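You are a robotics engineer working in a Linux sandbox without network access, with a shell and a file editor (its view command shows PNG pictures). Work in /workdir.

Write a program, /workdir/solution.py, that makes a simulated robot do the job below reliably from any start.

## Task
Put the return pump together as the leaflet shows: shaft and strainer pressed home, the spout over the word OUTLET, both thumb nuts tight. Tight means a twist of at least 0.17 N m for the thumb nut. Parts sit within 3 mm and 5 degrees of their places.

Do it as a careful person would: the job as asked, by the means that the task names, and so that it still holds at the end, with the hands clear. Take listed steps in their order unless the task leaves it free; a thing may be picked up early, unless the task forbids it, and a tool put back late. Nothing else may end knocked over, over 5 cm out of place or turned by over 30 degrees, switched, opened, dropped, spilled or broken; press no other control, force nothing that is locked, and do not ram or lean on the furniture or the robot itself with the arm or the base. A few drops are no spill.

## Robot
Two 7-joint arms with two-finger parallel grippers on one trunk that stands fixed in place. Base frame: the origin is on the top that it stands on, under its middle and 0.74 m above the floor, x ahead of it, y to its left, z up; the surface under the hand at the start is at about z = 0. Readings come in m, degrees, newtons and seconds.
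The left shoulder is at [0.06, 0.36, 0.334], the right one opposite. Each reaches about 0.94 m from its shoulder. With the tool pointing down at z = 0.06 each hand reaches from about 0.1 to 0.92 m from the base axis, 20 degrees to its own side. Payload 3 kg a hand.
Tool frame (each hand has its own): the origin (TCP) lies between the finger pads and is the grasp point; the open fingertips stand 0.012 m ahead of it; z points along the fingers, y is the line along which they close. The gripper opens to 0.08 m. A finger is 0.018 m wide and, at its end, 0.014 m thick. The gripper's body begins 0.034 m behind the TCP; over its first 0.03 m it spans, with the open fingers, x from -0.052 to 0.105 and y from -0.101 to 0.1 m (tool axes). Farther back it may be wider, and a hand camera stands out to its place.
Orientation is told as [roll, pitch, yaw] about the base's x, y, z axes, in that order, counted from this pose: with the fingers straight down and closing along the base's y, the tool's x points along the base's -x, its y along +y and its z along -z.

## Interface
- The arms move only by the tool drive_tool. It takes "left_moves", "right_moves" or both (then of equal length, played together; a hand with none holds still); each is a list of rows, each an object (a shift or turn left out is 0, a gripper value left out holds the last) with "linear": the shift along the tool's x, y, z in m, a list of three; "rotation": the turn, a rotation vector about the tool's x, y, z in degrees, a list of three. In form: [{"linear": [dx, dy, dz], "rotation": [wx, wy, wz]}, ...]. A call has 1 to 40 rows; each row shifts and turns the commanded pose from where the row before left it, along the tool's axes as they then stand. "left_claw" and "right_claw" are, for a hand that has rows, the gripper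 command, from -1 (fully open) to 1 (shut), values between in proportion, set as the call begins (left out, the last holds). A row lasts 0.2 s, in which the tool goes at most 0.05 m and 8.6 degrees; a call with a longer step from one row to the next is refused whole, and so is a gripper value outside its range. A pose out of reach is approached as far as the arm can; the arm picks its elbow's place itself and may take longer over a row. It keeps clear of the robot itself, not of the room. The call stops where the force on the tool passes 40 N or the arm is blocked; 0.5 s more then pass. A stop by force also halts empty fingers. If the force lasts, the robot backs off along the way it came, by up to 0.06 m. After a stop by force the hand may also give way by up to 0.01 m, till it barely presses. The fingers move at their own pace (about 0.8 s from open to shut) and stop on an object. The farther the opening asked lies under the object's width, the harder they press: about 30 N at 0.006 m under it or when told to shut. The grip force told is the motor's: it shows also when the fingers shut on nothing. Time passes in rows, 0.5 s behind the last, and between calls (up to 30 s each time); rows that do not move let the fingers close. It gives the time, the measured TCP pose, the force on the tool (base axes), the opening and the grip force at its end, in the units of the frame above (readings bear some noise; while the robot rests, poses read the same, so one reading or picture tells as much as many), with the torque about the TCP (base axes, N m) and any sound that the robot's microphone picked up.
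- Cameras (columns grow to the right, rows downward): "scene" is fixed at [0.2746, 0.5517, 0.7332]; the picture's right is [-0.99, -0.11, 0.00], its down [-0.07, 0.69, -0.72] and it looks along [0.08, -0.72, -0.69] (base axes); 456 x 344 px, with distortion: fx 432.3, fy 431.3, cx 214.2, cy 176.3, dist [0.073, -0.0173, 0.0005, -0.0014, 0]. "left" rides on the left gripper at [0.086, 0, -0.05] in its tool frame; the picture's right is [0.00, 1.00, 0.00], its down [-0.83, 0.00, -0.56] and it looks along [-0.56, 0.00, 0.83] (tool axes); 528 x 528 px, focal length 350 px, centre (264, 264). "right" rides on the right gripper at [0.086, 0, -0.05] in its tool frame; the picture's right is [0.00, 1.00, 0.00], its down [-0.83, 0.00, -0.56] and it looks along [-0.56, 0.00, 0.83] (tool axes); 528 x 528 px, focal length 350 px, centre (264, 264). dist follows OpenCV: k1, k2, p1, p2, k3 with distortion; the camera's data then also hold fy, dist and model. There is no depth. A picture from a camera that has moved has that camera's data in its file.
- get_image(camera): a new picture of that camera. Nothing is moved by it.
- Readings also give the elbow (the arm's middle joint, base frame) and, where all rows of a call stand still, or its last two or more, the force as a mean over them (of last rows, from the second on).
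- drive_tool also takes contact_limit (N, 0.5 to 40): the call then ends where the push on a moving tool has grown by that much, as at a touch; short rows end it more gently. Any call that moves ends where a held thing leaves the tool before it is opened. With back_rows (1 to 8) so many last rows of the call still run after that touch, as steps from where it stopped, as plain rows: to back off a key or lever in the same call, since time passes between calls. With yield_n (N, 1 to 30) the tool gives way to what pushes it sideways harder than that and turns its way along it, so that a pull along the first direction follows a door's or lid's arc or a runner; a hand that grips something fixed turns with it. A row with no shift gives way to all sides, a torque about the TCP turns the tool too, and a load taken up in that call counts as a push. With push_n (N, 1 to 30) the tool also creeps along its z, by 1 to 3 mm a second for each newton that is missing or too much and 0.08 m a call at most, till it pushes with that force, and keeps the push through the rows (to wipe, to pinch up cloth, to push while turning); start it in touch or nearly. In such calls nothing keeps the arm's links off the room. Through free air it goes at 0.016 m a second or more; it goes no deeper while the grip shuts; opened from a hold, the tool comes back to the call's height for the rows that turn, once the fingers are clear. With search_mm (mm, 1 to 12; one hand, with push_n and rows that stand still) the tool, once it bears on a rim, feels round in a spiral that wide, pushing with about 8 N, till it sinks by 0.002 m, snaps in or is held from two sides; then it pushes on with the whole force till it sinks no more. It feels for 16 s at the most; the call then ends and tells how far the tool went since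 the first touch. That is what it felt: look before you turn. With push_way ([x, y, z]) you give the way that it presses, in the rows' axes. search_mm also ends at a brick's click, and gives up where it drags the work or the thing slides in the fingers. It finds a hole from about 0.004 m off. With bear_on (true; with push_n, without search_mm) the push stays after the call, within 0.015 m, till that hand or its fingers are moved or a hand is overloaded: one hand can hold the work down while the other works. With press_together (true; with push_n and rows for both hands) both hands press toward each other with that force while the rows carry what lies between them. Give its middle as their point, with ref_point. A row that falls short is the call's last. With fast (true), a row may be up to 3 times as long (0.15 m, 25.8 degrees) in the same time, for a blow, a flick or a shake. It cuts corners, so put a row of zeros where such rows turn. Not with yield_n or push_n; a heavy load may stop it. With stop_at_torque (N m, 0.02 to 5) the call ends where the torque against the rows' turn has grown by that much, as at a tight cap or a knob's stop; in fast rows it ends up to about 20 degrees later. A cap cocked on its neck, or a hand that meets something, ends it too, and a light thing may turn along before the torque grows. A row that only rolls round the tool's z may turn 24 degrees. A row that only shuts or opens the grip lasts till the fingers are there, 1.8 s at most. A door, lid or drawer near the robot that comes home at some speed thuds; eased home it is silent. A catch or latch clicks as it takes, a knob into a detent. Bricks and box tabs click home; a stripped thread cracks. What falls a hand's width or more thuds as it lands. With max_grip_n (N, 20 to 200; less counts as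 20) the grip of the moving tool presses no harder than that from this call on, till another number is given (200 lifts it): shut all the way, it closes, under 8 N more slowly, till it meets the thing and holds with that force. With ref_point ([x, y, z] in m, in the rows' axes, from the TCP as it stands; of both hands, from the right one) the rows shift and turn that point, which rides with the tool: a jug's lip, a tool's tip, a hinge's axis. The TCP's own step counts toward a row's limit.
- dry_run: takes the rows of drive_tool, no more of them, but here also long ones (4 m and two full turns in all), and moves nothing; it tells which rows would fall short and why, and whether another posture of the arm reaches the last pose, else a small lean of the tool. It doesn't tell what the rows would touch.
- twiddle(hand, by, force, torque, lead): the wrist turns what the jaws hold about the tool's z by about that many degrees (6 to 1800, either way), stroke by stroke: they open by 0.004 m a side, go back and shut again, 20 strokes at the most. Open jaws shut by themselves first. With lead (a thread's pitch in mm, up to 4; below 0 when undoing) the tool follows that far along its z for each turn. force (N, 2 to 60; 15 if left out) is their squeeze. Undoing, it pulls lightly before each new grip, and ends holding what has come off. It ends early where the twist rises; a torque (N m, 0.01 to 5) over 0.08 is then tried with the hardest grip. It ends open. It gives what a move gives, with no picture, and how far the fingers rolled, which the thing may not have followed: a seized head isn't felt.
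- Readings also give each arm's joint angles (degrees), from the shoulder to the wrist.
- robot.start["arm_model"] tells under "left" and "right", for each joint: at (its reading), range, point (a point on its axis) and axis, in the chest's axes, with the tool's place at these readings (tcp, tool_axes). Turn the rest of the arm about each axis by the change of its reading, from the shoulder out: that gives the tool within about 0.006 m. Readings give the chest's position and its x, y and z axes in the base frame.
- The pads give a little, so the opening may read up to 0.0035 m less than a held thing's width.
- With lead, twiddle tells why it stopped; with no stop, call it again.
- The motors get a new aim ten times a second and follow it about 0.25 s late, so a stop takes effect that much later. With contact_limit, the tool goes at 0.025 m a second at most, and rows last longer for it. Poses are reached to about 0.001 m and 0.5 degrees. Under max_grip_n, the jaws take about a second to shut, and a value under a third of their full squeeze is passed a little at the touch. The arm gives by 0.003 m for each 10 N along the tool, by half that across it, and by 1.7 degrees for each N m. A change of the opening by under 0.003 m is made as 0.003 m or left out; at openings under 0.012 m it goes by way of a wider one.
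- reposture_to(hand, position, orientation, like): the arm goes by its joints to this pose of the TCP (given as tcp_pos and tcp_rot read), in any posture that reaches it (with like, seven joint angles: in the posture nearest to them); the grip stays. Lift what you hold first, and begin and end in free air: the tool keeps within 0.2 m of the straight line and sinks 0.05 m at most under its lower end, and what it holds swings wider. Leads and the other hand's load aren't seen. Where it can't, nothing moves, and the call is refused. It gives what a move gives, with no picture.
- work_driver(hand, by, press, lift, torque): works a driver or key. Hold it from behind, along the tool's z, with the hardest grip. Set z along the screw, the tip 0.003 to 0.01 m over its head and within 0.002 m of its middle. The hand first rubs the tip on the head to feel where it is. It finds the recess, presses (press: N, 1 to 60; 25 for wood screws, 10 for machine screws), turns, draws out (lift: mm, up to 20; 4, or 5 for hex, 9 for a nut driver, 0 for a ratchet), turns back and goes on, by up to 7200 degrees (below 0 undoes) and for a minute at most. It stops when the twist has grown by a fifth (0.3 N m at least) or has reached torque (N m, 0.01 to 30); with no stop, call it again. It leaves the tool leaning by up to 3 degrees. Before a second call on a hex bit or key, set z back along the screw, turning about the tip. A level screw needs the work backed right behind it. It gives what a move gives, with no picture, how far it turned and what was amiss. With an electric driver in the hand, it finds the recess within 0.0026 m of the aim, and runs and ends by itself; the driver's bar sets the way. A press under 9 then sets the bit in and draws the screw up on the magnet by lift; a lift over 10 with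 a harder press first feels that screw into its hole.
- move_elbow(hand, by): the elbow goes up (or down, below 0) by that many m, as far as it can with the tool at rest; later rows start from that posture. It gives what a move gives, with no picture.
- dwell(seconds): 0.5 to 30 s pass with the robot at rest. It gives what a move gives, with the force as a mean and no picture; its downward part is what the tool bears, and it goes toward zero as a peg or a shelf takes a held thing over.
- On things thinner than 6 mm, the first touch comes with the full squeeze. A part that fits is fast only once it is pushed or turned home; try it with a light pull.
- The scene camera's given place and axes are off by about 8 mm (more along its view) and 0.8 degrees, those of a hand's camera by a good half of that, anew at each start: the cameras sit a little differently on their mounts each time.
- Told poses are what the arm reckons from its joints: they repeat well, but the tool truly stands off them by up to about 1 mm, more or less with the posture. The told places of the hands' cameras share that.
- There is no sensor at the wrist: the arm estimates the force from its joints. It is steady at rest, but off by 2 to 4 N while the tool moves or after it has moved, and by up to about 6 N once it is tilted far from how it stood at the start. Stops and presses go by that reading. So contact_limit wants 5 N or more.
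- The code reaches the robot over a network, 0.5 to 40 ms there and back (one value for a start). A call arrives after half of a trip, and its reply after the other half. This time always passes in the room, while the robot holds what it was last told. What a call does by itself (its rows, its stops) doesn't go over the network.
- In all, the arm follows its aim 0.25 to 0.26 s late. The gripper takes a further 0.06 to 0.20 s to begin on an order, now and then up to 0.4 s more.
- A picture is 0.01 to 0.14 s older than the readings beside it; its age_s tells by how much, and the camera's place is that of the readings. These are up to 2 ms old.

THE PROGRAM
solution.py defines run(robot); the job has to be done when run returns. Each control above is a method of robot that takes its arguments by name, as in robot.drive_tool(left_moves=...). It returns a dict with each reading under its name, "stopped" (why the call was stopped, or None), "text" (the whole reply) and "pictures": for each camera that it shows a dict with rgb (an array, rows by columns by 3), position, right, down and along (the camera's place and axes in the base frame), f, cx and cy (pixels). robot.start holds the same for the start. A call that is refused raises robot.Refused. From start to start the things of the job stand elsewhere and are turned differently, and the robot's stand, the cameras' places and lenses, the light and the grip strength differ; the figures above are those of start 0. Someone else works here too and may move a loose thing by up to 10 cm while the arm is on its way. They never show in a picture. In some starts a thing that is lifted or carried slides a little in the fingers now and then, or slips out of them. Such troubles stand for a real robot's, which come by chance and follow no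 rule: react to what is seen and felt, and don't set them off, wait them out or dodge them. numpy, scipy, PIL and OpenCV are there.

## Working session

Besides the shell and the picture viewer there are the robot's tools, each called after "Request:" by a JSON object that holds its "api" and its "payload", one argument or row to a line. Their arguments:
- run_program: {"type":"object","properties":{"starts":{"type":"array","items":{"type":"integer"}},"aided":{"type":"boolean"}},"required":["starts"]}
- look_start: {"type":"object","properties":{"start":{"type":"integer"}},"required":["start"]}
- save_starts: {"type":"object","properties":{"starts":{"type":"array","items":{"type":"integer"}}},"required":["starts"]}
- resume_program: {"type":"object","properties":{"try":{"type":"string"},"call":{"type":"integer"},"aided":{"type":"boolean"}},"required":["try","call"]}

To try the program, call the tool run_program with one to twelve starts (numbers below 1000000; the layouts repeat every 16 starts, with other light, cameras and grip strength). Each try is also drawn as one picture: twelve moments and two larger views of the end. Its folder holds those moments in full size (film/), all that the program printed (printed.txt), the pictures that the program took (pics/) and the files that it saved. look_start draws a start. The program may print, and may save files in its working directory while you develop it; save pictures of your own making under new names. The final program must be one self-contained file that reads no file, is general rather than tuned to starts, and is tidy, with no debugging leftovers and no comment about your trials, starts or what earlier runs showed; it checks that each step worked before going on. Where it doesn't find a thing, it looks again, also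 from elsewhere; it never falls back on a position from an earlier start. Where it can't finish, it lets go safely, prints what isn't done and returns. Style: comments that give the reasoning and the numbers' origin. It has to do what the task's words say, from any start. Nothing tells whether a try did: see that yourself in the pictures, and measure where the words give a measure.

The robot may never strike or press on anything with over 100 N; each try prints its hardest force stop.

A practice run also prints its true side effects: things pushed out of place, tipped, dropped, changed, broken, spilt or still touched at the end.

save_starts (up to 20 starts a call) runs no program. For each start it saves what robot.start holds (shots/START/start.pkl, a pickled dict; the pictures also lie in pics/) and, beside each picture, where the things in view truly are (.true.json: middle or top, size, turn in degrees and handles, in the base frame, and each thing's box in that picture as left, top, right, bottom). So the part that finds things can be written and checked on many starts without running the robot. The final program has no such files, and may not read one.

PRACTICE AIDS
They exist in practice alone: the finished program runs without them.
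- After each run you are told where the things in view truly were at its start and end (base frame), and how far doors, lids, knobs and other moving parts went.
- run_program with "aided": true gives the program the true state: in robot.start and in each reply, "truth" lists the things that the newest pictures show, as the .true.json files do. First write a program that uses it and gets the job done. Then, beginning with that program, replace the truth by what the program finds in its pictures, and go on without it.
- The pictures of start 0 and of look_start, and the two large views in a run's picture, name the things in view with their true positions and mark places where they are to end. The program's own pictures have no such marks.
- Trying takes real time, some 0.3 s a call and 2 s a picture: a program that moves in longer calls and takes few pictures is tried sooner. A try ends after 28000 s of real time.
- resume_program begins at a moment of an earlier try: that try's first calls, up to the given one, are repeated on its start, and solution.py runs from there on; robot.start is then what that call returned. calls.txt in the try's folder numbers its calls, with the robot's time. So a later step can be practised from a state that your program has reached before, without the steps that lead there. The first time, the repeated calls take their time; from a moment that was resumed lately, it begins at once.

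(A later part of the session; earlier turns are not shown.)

View /workdir/pics/m.png

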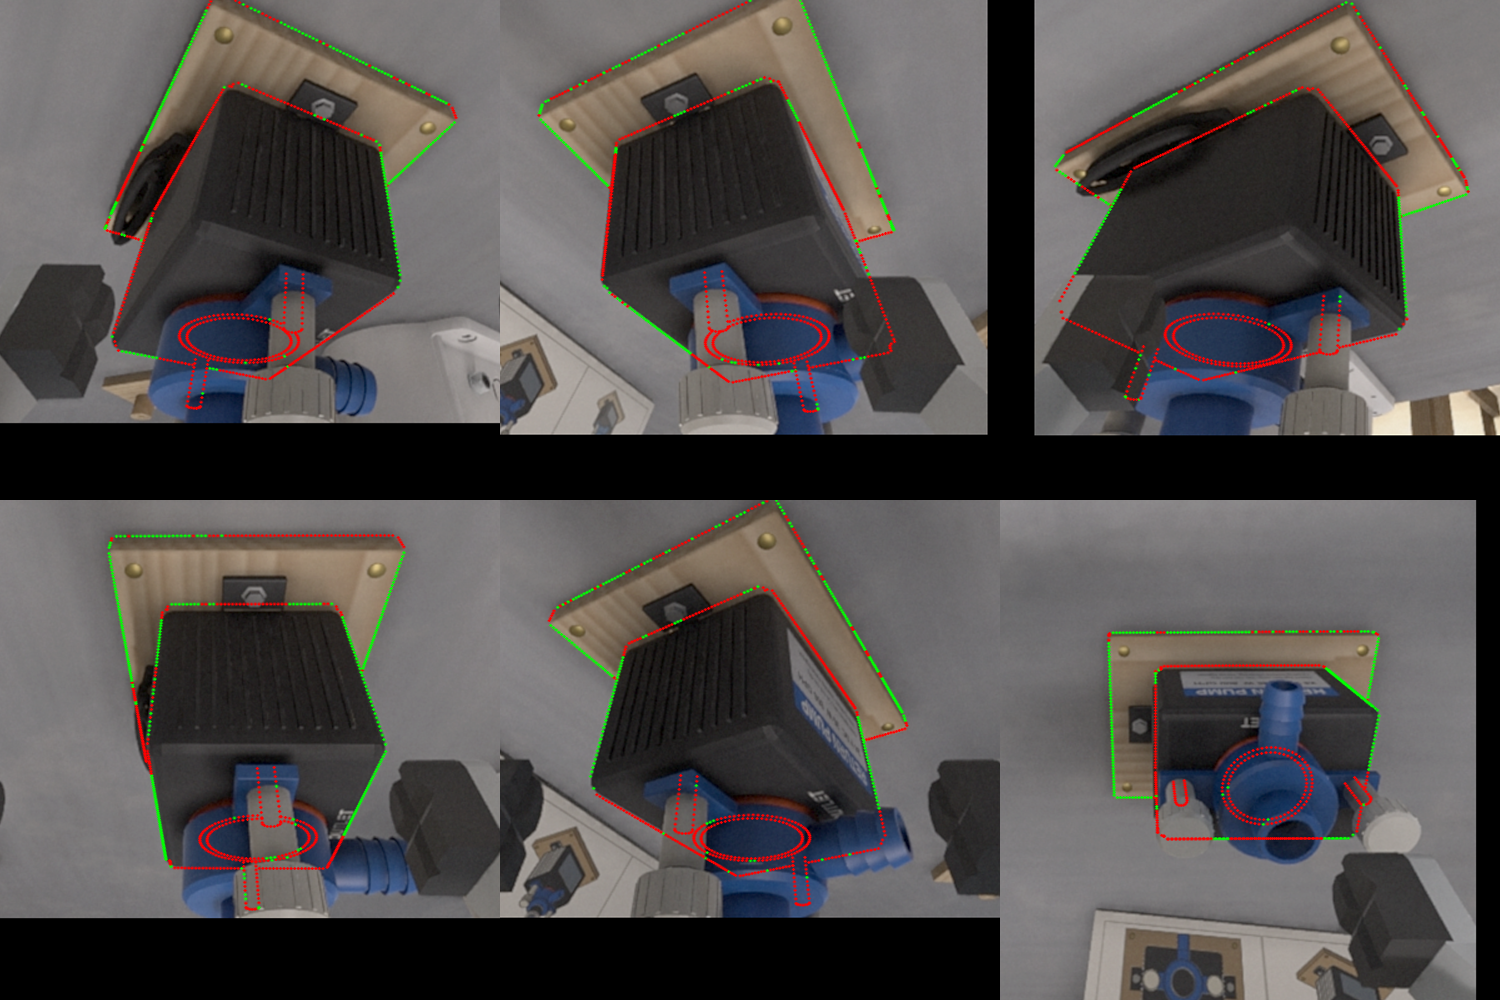

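```bash
cd /workdir && wc -l src/*.py && cat dev/build.sh dev/d.sh dev/lg.sh dev/ed.py
```

```text
   111 src/a_geom.py
   134 src/b_arm.py
   295 src/c_move.py
   161 src/d_shapes.py
   243 src/e_view.py
   173 src/f_parts.py
   189 src/g_plan.py
   342 src/h_look.py
   131 src/i_carry.py
   247 src/j_fit.py
   106 src/k_screw.py
    44 src/z_run.py
  2176 total
cd /workdir; cat src/[a-y]_*.py > dev/k.py; cat src/*.py > solution.py
cd /workdir; cat src/[a-y]_*.py > dev/k.py; cat src/*.py dev/dlib.py dev/$1.py > solution.py; python -c "import solution"
# compact log: lg.sh RUN [from-regex] [n] [width]
grep -v -E "^[0-9]+ [0-9]+ +(run|press|enter) |^ +(File|[~^]|self\.|m\.|return|raise|for )" runs/$1/log.txt | sed -e 's/np.float64//; s/array//; s/  */ /g; s/first thumb nut/nut1/; s/second thumb nut/nut2/; s/ tilt/ t/g; s/true-est/err/' | awk -v p="${2:-CHECKPOINT look}" '$0~p{f=1} f' | head -${3:-200} | cut -c1-${4:-170}
def sub(f,a,b):
    f='/workdir/src/'+f; s=open(f).read(); assert s.count(a)==1,(f,a,s.count(a)); open(f,'w').write(s.replace(a,b))
def cut(f,a,z,b):
    "replace from a up to (not including) z"
    f='/workdir/src/'+f; s=open(f).read(); assert s.count(a)==1,(f,a,s.count(a)); i=s.index(a); j=s.index(z,i+1) if z else len(s); open(f,'w').write(s[:i]+b+s[j:])
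```

```bash
cd /workdir && cat src/a_geom.py src/b_arm.py src/c_move.py
```

```text
import collections
import copy
import itertools
import re

import cv2
import numpy as np
from scipy.spatial.transform import Rotation

HANDS = ("left", "right")
EX, EY, EZ = np.eye(3)
MM = 0.001


class Trouble(Exception):
    """A step did not work; the text says what was seen or felt."""


# ------------------------------------------------------------------ geometry
# Poses are 4 x 4 matrices in the base frame, lengths in m, angles in degrees.

POINTING_DOWN = np.diag([-1.0, 1.0, -1.0])  # the tool's axes at [0, 0, 0]


def unit(v):
    return v / np.maximum(np.linalg.norm(v, axis=-1, keepdims=True), 1e-12)


def length(v):
    return np.linalg.norm(v, axis=-1)


def turn(axis, degrees):
    """Rotation matrices about one axis, for one angle or an array of them."""
    angle = np.radians(np.asarray(degrees, float))[..., None, None]
    cross = np.cross(np.eye(3), axis)
    return np.eye(3) + np.sin(angle) * cross + (1 - np.cos(angle)) * (cross @ cross)


def pose(position=(0, 0, 0), axes=np.eye(3)):
    matrix = np.eye(4)
    matrix[:3, :3], matrix[:3, 3] = axes, position
    return matrix


def shifted(matrix, by):
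    return pose(matrix[:3, 3] + by, matrix[:3, :3])


def apply(matrix, points):
    return np.asarray(points) @ matrix[:3, :3].T + matrix[:3, 3]


def inverse(matrix):
    return pose(-matrix[:3, :3].T @ matrix[:3, 3], matrix[:3, :3].T)


def rotvec(axes):
    return Rotation.from_matrix(axes).as_rotvec(degrees=True)


def from_rotvec(vector):
    return Rotation.from_rotvec(vector, degrees=True).as_matrix()


def angle_between(a, b):
    return np.degrees(np.arctan2(length(np.cross(a, b)), np.dot(a, b)))


def heading(v):
    return np.degrees(np.arctan2(v[1], v[0]))


def wrapped(degrees):
    return (degrees + 180) % 360 - 180


def apart(a, b):
    """The distance and the angle between two poses."""
    return length(a[:3, 3] - b[:3, 3]), length(rotvec(a[:3, :3].T @ b[:3, :3]))


def between(a, b, share):
    """The pose that lies this share of the way from a to b."""
    axes = a[:3, :3] @ from_rotvec(share * rotvec(a[:3, :3].T @ b[:3, :3]))
    return pose(a[:3, 3] + share * (b[:3, 3] - a[:3, 3]), axes)


class Convex:
    """An obstacle bounded by planes. Near its edges the distance comes out too small, which is safe."""

    def __init__(self, frame, normals, offsets, top=0.0):
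        self.top = top
        self.normals = np.asarray(normals, float) @ frame[:3, :3].T
        self.offsets = np.asarray(offsets, float) + self.normals @ frame[:3, 3]

    @classmethod
    def around(cls, frame, points, more_normals=()):
        """The hull of some points, bounded in 26 directions."""
        normals = [n for n in itertools.product((-1, 0, 1), repeat=3) if any(n)]
        normals = unit(np.array(normals + list(more_normals), float))
        return cls(frame, normals, (np.asarray(points) @ normals.T).max(0), apply(frame, points)[:, 2].max())

    @classmethod
    def box(cls, frame, low, high):
        return cls.around(frame, list(itertools.product(*zip(low, high))))

    def distance(self, points):
        return (points @ self.normals.T - self.offsets).max(-1)


# ------------------------------------------------------------------ the arms
# Link lengths, read from the joint points in robot.start["arm_model"].
UPPER_ARM, FOREARM, ELBOW_OFFSET, WRIST_OFFSET, WRIST_TO_TCP = 0.316, 0.384, 0.0825, 0.088, 0.207

# Balls that cover an arm: (link, centre in that link's frame, radius), sized from pictures of it.
# Link 0 is the foot, with its origin at the shoulder; link 7 is the tool.
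BALLS = [(0, (0, 0, -0.30), 0.085), (0, (-0.07, 0, -0.31), 0.095), (0, (0, 0, -0.23), 0.07),
         (0, (0, 0, -0.16), 0.065), (0, (0, 0, -0.09), 0.07),
         (1, (0, -0.062, 0), 0.068), (1, (0, 0.062, 0), 0.068),
         (2, (0, 0, 0.09), 0.068), (2, (0, 0, 0.16), 0.062), (2, (0, 0, 0.23), 0.062),
         (3, (0, -0.05, 0), 0.062), (3, (0, 0.05, 0), 0.062),
         (5, (0, 0, -0.30), 0.062), (5, (0, 0, -0.23), 0.06), (5, (0, 0.02, -0.16), 0.055),
         (5, (0, 0.065, -0.11), 0.04), (5, (0, 0.075, -0.06), 0.042), (5, (0, 0.07, 0), 0.055),
         (6, (0, 0, 0), 0.055), (6, (-0.088, 0, -0.03), 0.055), (6, (-0.088, 0, 0.02), 0.052),
         (7, (0, 0, -0.135), 0.05), (7, (-0.04, 0.045, -0.12), 0.033), (7, (-0.04, -0.045, -0.12), 0.033),
         (7, (0, -0.07, -0.068), 0.04), (7, (0, -0.025, -0.068), 0.042),
         (7, (0, 0.025, -0.068), 0.042), (7, (0, 0.07, -0.068), 0.04),
         (7, (-0.036, 0, -0.058), 0.03), (7, (0.052, 0, -0.075), 0.018), (7, (0.092, 0, -0.056), 0.026),
         (7, (0, -0.035, -0.012), 0.026), (7, (0, 0.035, -0.012), 0.026)]
BALL_LINK = np.array([ball[0] for ball in BALLS])
BALL_CENTRE = np.array([ball[1] for ball in BALLS], float)
BALL_RADIUS = np.array([ball[2] for ball in BALLS])
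BALL_IS_HAND = (BALL_LINK == 7) & (BALL_CENTRE[:, 2] > -0.1)


def box_skin(low, high, spacing):
    """Points on the faces of a box."""
    ticks = [np.linspace(a, b, int(np.ceil((b - a) / spacing)) + 1) for a, b in zip(low, high)]
    points = np.array(list(itertools.product(*ticks)))
    return points[(np.isclose(points, low) | np.isclose(points, high)).any(1)]


# The gripper's body, the lump on its back and its camera, in the tool's frame.
HAND_BOXES = [box_skin((-0.022, -0.102, -0.1), (0.022, 0.102, -0.034), 0.018),
              box_skin((-0.052, -0.02, -0.1), (0.03, 0.02, -0.036), 0.018),
              box_skin((0.072, -0.016, -0.075), (0.108, 0.016, -0.036), 0.018)]
HAND_SKIN = np.vstack(HAND_BOXES)
# A finger is 18 mm wide, 14 mm thick at its tip and 26 mm at its root.
FINGER = np.vstack([box_skin((-0.009, 0, -0.012), (0.009, 0.014, 0.012), 0.004),
                    box_skin((-0.011, 0.002, -0.034), (0.011, 0.026, -0.022), 0.012)])


def finger_skin(opening):
    """Points on both fingers."""
    finger = FINGER + EY * opening / 2
    return np.vstack([finger, finger * (1, -1, 1)])


class Arm:
    """Forward and inverse kinematics of one arm, in the joint angles that the robot tells."""

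    def __init__(self, hand, start):
        model = start["arm_model"][hand]
        self.shoulder = np.array(model["point"][0]) + start["chest position"]
        self.low, self.high = np.array(model["range"]).T
        mirror = np.sign(model["axis"][0][2])  # the left arm counts its roll joints the other way
        self.sign = np.array([mirror, 1, mirror, 1, mirror, 1, mirror])

    def frames(self, joints):
        """Axes and origins of links 0 to 7, for rows of joint angles."""
        q = np.atleast_2d(joints) * self.sign
        axes = [np.broadcast_to(np.eye(3), (len(q), 3, 3))]
        for k in range(7):
            axes.append(axes[-1] @ turn(EY if k % 2 else EZ, q[:, k]))
        shoulder = np.broadcast_to(self.shoulder, (len(q), 3))
        elbow = shoulder + axes[3] @ (ELBOW_OFFSET, 0, UPPER_ARM)
        wrist = elbow + axes[4] @ (-ELBOW_OFFSET, 0, FOREARM)
        tcp = wrist + axes[6] @ (-WRIST_OFFSET, 0, WRIST_TO_TCP)
        return np.stack(axes, 1), np.stack([shoulder] * 3 + [elbow] * 2 + [wrist] * 2 + [tcp], 1)

    def tool(self, joints):
        axes, origins = self.frames(joints)
        return pose(origins[0, 7], axes[0, 7])

    def balls(self, joints):
        axes, origins = self.frames(joints)
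        return origins[:, BALL_LINK] + np.einsum("nbij,bj->nbi", axes[:, BALL_LINK], BALL_CENTRE)

    def slack(self, joints):
        """How far each posture is from its nearest joint stop."""
        return np.minimum(joints - self.low, self.high - joints).min(-1)

    def postures(self, tool, step=4.0):
        """Postures that reach a pose: with the last joint fixed, the others follow in closed form."""
        q7 = np.arange(self.low[6], self.high[6], step) * self.sign[6]
        axes6 = tool[:3, :3] @ turn(EZ, -q7)
        to_shoulder = self.shoulder - (tool[:3, 3] - axes6 @ (-WRIST_OFFSET, 0, WRIST_TO_TCP))
        upper, fore = np.hypot(UPPER_ARM, ELBOW_OFFSET), np.hypot(FOREARM, ELBOW_OFFSET)
        straight = np.arctan2(ELBOW_OFFSET, UPPER_ARM) + np.arctan2(ELBOW_OFFSET, FOREARM)
        found = []
        with np.errstate(invalid="ignore"):
            # The distance from wrist to shoulder sets the elbow's bend.
            cosine = (length(to_shoulder) ** 2 - upper ** 2 - fore ** 2) / (2 * upper * fore)
            q4 = np.degrees(straight + np.arccos(cosine))
            v4 = -turn(EY, -q4) @ (ELBOW_OFFSET, 0, UPPER_ARM) - (-ELBOW_OFFSET, 0, FOREARM)
            v6 = np.einsum("nji,nj->ni", axes6, to_shoulder)
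            # That same line, seen from links 4 and 6, sets the two joints between them.
            spread = np.arccos(v4[:, 2] / np.hypot(v6[:, 0], v6[:, 2]))
            for wrist_side in (1, -1):
                q6 = np.degrees(np.arctan2(-v6[:, 0], v6[:, 2]) + wrist_side * spread)
                v5 = np.einsum("nij,nj->ni", turn(EY, q6), v6)
                q5 = np.degrees(np.arctan2(0, v4[:, 0]) - np.arctan2(v5[:, 1], v5[:, 0]))
                axes3 = axes6 @ turn(EY, -q6) @ turn(EZ, -q5) @ turn(EY, -q4)
                for side in (1, -1):
                    q1 = np.degrees(np.arctan2(side * axes3[:, 1, 2], side * axes3[:, 0, 2]))
                    q2 = side * np.degrees(np.arccos(np.clip(axes3[:, 2, 2], -1, 1)))
                    q3 = np.degrees(np.arctan2(side * axes3[:, 2, 1], -side * axes3[:, 2, 0]))
                    found.append(np.c_[q1, q2, q3, q4, q5, q6, q7])
        joints = np.vstack(found) * self.sign
        joints = joints[np.isfinite(joints).all(1)]
        joints = self.low + (joints - self.low) % 360
        return joints[self.slack(joints) > 0]

    def jacobian(self, joints):
        axes, origins = self.frames(joints)
        about = np.stack([axes[:, k + 1, :, 1 if k % 2 else 2] for k in range(7)], 1) * self.sign[:, None]
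        through = origins[:, [0, 0, 0, 4, 5, 5, 7]]
        return np.concatenate([np.cross(about, origins[:, 7:] - through), about], 2).transpose(0, 2, 1)

    def nearby(self, joints, tool):
        """The postures next to the given ones that reach a pose; NaN where there is none."""
        joints = np.atleast_2d(joints).astype(float)
        for _ in range(6):
            axes, origins = self.frames(joints)
            twist = np.radians(rotvec(tool[:3, :3] @ axes[:, 7].transpose(0, 2, 1)))
            miss = np.c_[tool[:3, 3] - origins[:, 7], twist]
            jacobian = self.jacobian(joints)
            square = jacobian @ jacobian.transpose(0, 2, 1) + 1e-5 * np.eye(6)
            step = jacobian.transpose(0, 2, 1) @ np.linalg.solve(square, miss[..., None])
            joints = joints + np.clip(np.degrees(step[..., 0]), -20, 20)
        joints[length(miss) > 0.002] = np.nan
        return joints


# ------------------------------------------------------------------ moving without knocking things
OPEN = 0.08  # the gripper's full opening
STILL = {"linear": [0, 0, 0], "rotation": [0, 0, 0]}
NO_LOAD = np.zeros((0, 3))
# The trunk as the hand cameras show it: a round foot, a bracket and a pole that leans back by 7 degrees.
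TRUNK = [Convex.around(pose(), [turn(EZ, yaw) @ (radius, 0, z) for yaw in range(0, 360, 45)
                                for radius, z in ((0.049, 0), (0.049, 0.055), (0.04, 0.09))]),
         Convex.box(pose(), (-0.135, -0.026, 0.088), (0.072, 0.026, 0.108)),
         Convex.box(pose((-0.012, 0, 0.1), turn(EY, -7)), (-0.022, -0.022, 0), (0.022, 0.022, 1.0))]
# A wall stands behind the bench, beyond the leaflet.
WALL = Convex(pose(), [-EX], [-0.78])
# Folded out to its own side, an arm leaves the whole work area to the other one.
PARKED = np.array([-95.0, -15, 0, 125, 0, 70, 0])
# A posture in the middle of the work area, with all joints far from their stops.
READY = np.array([35.0, 10, 0, 125, 0, 45, -45])
# Loose parts stand up to 92 mm tall and may have been moved, so free travel stays above them.
TRAVEL_FLOOR = 0.095
TRAVEL_MARGIN = 0.025
# The robot keeps its own distance from itself: a little in straight moves, more when it changes posture.
OWN_MARGIN, REPOSTURE_MARGIN = 0.01, 0.022
# Pairs of balls of one arm that can meet.
_near, _far = np.meshgrid(np.arange(len(BALLS)), np.arange(len(BALLS)), indexing="ij")
_can_meet = (((BALL_LINK[_near] <= 2) & (BALL_LINK[_far] >= 5) & (BALL_CENTRE[_far, 2] > -0.2))
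             | (np.isin(BALL_LINK[_near], (3, 5)) & (BALL_CENTRE[_near, 2] < -0.1) & BALL_IS_HAND[_far]))
SELF_PAIRS = _near[_can_meet], _far[_can_meet]


def other(hand):
    return HANDS[1 - HANDS.index(hand)]


def shortfall(value, wanted):
    """0 from the wanted value on, rising to 1 where nothing is left."""
    return np.clip(1 - value / wanted, 0, None) ** 2


class Mover:
    """Both arms, the obstacles known so far, and the robot's latest readings."""

    def __init__(self, robot):
        self.robot = robot
        self.now = dict(robot.start)
        self.arms = {hand: Arm(hand, robot.start) for hand in HANDS}
        self.obstacles = {}  # name: Convex pieces
        self.load = dict.fromkeys(HANDS, NO_LOAD)  # points of a held part, tool frame
        self.aim = dict.fromkeys(HANDS)  # the commanded pose of each tool, where it is known
        self.sounds = []
        self.random = np.random.default_rng(0)

    def call(self, control, **arguments):
        try:
            reply = getattr(self.robot, control)(**arguments)
        except self.robot.Refused as refusal:
            raise Trouble(f"{control} was refused: {refusal}") from refusal
        self.now = {**{name: value for name, value in self.now.items() if "mean" not in name}, **reply}
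        self.sounds += re.findall(r"snap|click|pop|crack|thud", str(reply.get("heard", "")))
        return reply

    def tool(self, hand):
        axes = Rotation.from_euler("xyz", self.now[hand + "_tcp_rot"], degrees=True).as_matrix()
        return pose(self.now[hand + "_tcp_pos"], axes @ POINTING_DOWN)

    def joints(self, hand):
        return np.array(self.now[hand + "_joint angles"], float)

    def gap(self, hand):
        return self.now[hand + "_finger_gap"]

    def force(self, hand):
        """The mean force on the tool at rest, which is steady; a move that ends with resting rows tells it too."""
        if hand + "_mean force" not in self.now:
            self.drive(hand, [STILL] * 3)
        return np.array(self.now[hand + "_mean force"], float)

    # -- clearances

    def pieces(self, skip=()):
        return [piece for name, pieces in self.obstacles.items() if name not in skip for piece in pieces] + [WALL]

    def hand_room(self, tool, opening, skip=()):
        """Clearance of the gripper's body, and of its fingers, which may come close to the table."""
        rooms = []
        for skin, lift in ((HAND_SKIN, 0.0), (finger_skin(opening), 0.01)):
            points = apply(tool, skin)
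            rooms += [points[:, 2].min() + lift] + [p.distance(points).min() for p in self.pieces(skip)]
            rooms += [p.distance(points).min() - 4 * MM for p in TRUNK]
        return min(rooms)

    def arm_room(self, hand, joints, travelling=True, neighbour=None, own_margin=REPOSTURE_MARGIN):
        """Clearance of each posture; at work the gripper itself is left to hand_room."""
        arm = self.arms[hand]
        balls = arm.balls(joints)
        near, far = SELF_PAIRS
        room = (length(balls[:, near] - balls[:, far]) - BALL_RADIUS[near] - BALL_RADIUS[far]).min(1)
        moving = BALL_LINK > 0
        centres, radii, is_hand = balls[:, moving], BALL_RADIUS[moving], BALL_IS_HAND[moving]
        if len(self.load[hand]):
            axes, origins = arm.frames(joints)
            held = origins[:, 7:] + self.load[hand] @ axes[:, 7].transpose(0, 2, 1)
            fixed = BALL_LINK <= 2
            room = np.minimum(room, (length(held[:, :, None] - balls[:, None, fixed])
                                     - BALL_RADIUS[fixed]).min((1, 2)))
            centres = np.concatenate([centres, held], 1)
            radii, is_hand = np.r_[radii, np.zeros(held.shape[1])], np.r_[is_hand, np.ones(held.shape[1], bool)]
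        others = self.arms[other(hand)].balls(self.joints(other(hand)) if neighbour is None else neighbour)[0]
        room = np.minimum(room, (length(centres[:, :, None] - others) - radii[:, None] - BALL_RADIUS).min((1, 2)))
        if not travelling:
            centres, radii = centres[:, ~is_hand], radii[~is_hand]
        for piece in TRUNK:
            room = np.minimum(room, (piece.distance(centres) - radii).min(1))
        room = room - own_margin
        floor = TRAVEL_FLOOR - TRAVEL_MARGIN if travelling else 0.0
        room = np.minimum(room, (centres[..., 2] - floor - radii).min(1))
        for piece in self.pieces():
            room = np.minimum(room, (piece.distance(centres) - radii).min(1))
        return room

    def best_posture(self, hand, tools, start=None):
        """Cost and posture at the first of some poses that the arm is to pass in straight lines."""
        arm, neighbour = self.arms[hand], self.parked(other(hand), tools[-1][:3, 3])
        joints = arm.postures(tools[-1], step=6.0)
        joints = joints[arm.slack(joints) > 3]
        cost = np.zeros(len(joints))
        for k, tool in enumerate(tools[::-1]):
            if k and len(joints):
                joints = arm.nearby(joints, tool)
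                reached = np.nan_to_num(arm.slack(joints), nan=-1) > 3
                joints, cost = joints[reached], cost[reached]
            if not len(joints):
                return np.inf, None
            room = self.arm_room(hand, joints, k == len(tools) - 1, neighbour, OWN_MARGIN)
            # Near a singular posture the arm follows straight lines badly and misjudges forces.
            agility = np.linalg.svd(arm.jacobian(joints) * np.array([1, 1, 1, 0.3, 0.3, 0.3])[:, None])[1][:, -1]
            here = 6 * shortfall(room, 0.04) + 4 * shortfall(arm.slack(joints), 22) + 6 * shortfall(agility, 0.07)
            joints, cost = joints[room > 0.004], np.maximum(cost, here)[room > 0.004]
        if not len(joints):
            return np.inf, None
        # Prefer the elbow up, as the robot itself does, and a short way there.
        start = self.joints(hand) if start is None else start
        cost = cost + (joints[:, 2] / 90) ** 2 + (joints[:, 1] / 120) ** 2 + np.abs(joints - start).max(1) / 300
        return cost.min(), joints[cost.argmin()]

    # -- travel in joint space

    def path(self, hand, goal):
        """Joint waypoints with clear straight ways between them: a low detour, else two growing trees."""
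        arm, start = self.arms[hand], self.joints(hand)
        ends = np.array([start, goal])
        end_room = self.arm_room(hand, ends)

        def clear(a, b):
            way = np.linspace(a, b, int(np.abs(b - a).max() / 2) + 2)
            # The margin builds up gradually from an end that is itself close to something.
            from_ends = np.abs(way[:, None] - ends).max(2)
            wanted = np.minimum(TRAVEL_MARGIN, (end_room - 0.003 + from_ends * 0.0006).min(1))
            return (self.arm_room(hand, way) >= wanted).all()

        if clear(start, goal):
            return [goal]
        detours = start + self.random.uniform(0.1, 0.9, (400, 1)) * (goal - start)
        detours += self.random.normal(size=(400, 7)) * np.linspace(3, 30, 400)[:, None]
        detours = detours[(arm.slack(detours) > 5) & (self.arm_room(hand, detours) > TRAVEL_MARGIN)]
        effort = length(detours[:, None] - ends).sum(1) + 300 * arm.frames(detours)[1][:, 7, 2]
        for detour in detours[effort.argsort()[:80]]:
            if clear(start, detour) and clear(detour, goal):
                return [detour, goal]
        trees = [[[start]], [[goal]]]  # each branch lists the waypoints from its root
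        for attempt in range(900):
            grown, facing = trees[attempt % 2], trees[1 - attempt % 2]
            aim = self.random.normal(ends[attempt % 2] * 0.5 + ends.mean(0) * 0.5, 25 + attempt / 10)
            aim = np.clip(aim, arm.low + 8, arm.high - 8)
            branch = min(grown, key=lambda b: length(b[-1] - aim))
            point = branch[-1] + (aim - branch[-1]) * min(1, self.random.uniform(15, 70) / length(aim - branch[-1]))
            if not clear(branch[-1], point):
                continue
            grown.append(branch + [point])
            partner = min(facing, key=lambda b: length(b[-1] - point))
            if clear(point, partner[-1]):
                way = grown[-1] + partner[::-1]
                way = way[::-1] if attempt % 2 else way
                short, k = [], 0
                while k < len(way) - 1:
                    k = next(j for j in range(len(way) - 1, k, -1) if j == k + 1 or clear(way[k], way[j]))
                    short.append(way[k])
                return short
        raise Trouble(f"no clear way for the {hand} arm")

    def travel(self, hand, goal):
        """Go to a posture, in legs so short that the robot takes each by the direct way that was checked."""
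        for corner in self.path(hand, goal):
            start = self.joints(hand)
            if np.abs(corner - start).max() > 1:
                for joints in np.linspace(start, corner, int(np.abs(corner - start).max() / 50) + 2)[1:]:
                    self.leg(hand, joints)

    def leg(self, hand, joints, halve=2):
        """Rows carry a part gently, but only reposture_to also sets the elbow; each stands in for the other."""
        arm = self.arms[hand]
        tools = [arm.tool(q) for q in np.linspace(self.joints(hand), joints, 5)[1:]]
        if len(self.load[hand]) and self.in_reach(hand, *tools):
            self.glide(hand, *tools, step=0.02)
            if np.abs(self.joints(hand) - joints).max() < 12:
                return
        angles = Rotation.from_matrix(tools[-1][:3, :3] @ POINTING_DOWN).as_euler("xyz", degrees=True)
        try:
            reply = self.call("reposture_to", hand=hand, position=tools[-1][:3, 3].tolist(),
                              orientation=angles.tolist(), like=joints.tolist())
        except Trouble:
            if halve and np.abs(self.joints(hand) - joints).max() > 15:
                self.leg(hand, (self.joints(hand) + joints) / 2, halve - 1)
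                return self.leg(hand, joints, halve - 1)
            reply = self.glide(hand, tools[-1])
        self.aim[hand] = None if reply["stopped"] else tools[-1]
        if reply["stopped"] or np.abs(self.joints(hand) - joints).max() > 35:
            raise Trouble(f"the {hand} arm did not arrive: {reply['stopped']}")

    def parked(self, hand, point):
        """The posture in which this arm is least in the way of work at a point: turned right away from it."""
        here, way = self.joints(hand), (point - self.arms[hand].shoulder)[:2] * (1, self.arms[hand].sign[0])
        folded = here[0] < -75 and np.abs(here - PARKED)[1:].max() < 20
        if len(self.load[hand]) or (folded and length(way) > 0.33):
            return here  # with a part in its hand, too, it stays where it is
        return PARKED if length(way) > 0.33 else np.r_[np.clip(heading(way) - 180, -150, -80), PARKED[1:]]

    def make_way(self, hand, point):
        """Park the other arm, so that this one can work at a point."""
        goal = self.parked(other(hand), point)
        if np.abs(self.joints(other(hand)) - goal).max() > 20:
            self.travel(other(hand), goal)

    def go(self, hand, way):
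        """Bring a hand to the first of some poses, in a posture from which it can pass through the others."""
        self.make_way(hand, way[-1][:3, 3])
        joints = self.best_posture(hand, way)[1]
        if joints is None:
            raise Trouble(f"the {hand} arm has no posture for that")
        self.travel(hand, joints)

    # -- straight moves

    def commanded(self, hand):
        """Rows count from the commanded pose, which friction and contact keep a little off the true one."""
        return self.tool(hand) if self.aim[hand] is None else self.aim[hand]

    def rows(self, hand, targets, step):
        """The robot rounds each row to 0.1 mm, so what one row loses by that is made up in the next."""
        rows, start = [], self.commanded(hand)
        here = start
        for target in targets:
            distance, angle = apart(start, target)
            count = int(max(distance / step, angle / 8) - 0.01) + 1
            for k in range(1, count + 1):
                move = inverse(here) @ between(start, target, k / count)
                rows.append({"linear": move[:3, 3].round(4).tolist(), "rotation": rotvec(move[:3, :3]).round(1).tolist()})
                here = here @ pose(rows[-1]["linear"], from_rotvec(rows[-1]["rotation"]))
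            start = target
        return rows

    def drive(self, hand, rows, opening=None, **options):
        if opening is not None:
            options[hand + "_claw"] = float(np.clip(1 - 2 * opening / OPEN, -1, 1))
        reply = self.call("drive_tool", **{hand + "_moves": rows}, **options)
        if reply["stopped"] or "push_n" in options or "out of reach" in reply["text"]:
            self.aim[hand] = None
        elif self.aim[hand] is not None:
            for row in rows:
                self.aim[hand] = self.aim[hand] @ pose(row["linear"], from_rotvec(row["rotation"]))
        return reply

    def line(self, hand, *targets, step=0.025, rest=0, **options):
        """Go through some poses in straight lines, unless something stops the hand."""
        self.aim[hand] = self.commanded(hand)
        rows = self.rows(hand, targets, step) + [STILL] * rest
        for first in range(0, len(rows), 40):
            reply = self.drive(hand, rows[first:first + 40], **options)
            if self.aim[hand] is None:
                break
        return reply

    def glide(self, hand, *targets, **options):
        """A straight move that is to meet nothing."""
        reply = self.line(hand, *targets, **options)
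        if reply["stopped"] or length((self.tool(hand) - targets[-1])[:3, 3]) > 6 * MM:
            self.aim[hand] = None
            raise Trouble(f"the {hand} hand did not arrive: {reply['stopped'] or 'out of reach'}")
        return reply

    def in_reach(self, hand, *targets):
        rows = self.rows(hand, targets, 0.04)
        return len(rows) <= 40 and "fall short" not in self.call("dry_run", **{hand + "_moves": rows})["text"]

    def fingers(self, hand, opening, **options):
        return self.drive(hand, [STILL], opening, **options)
```

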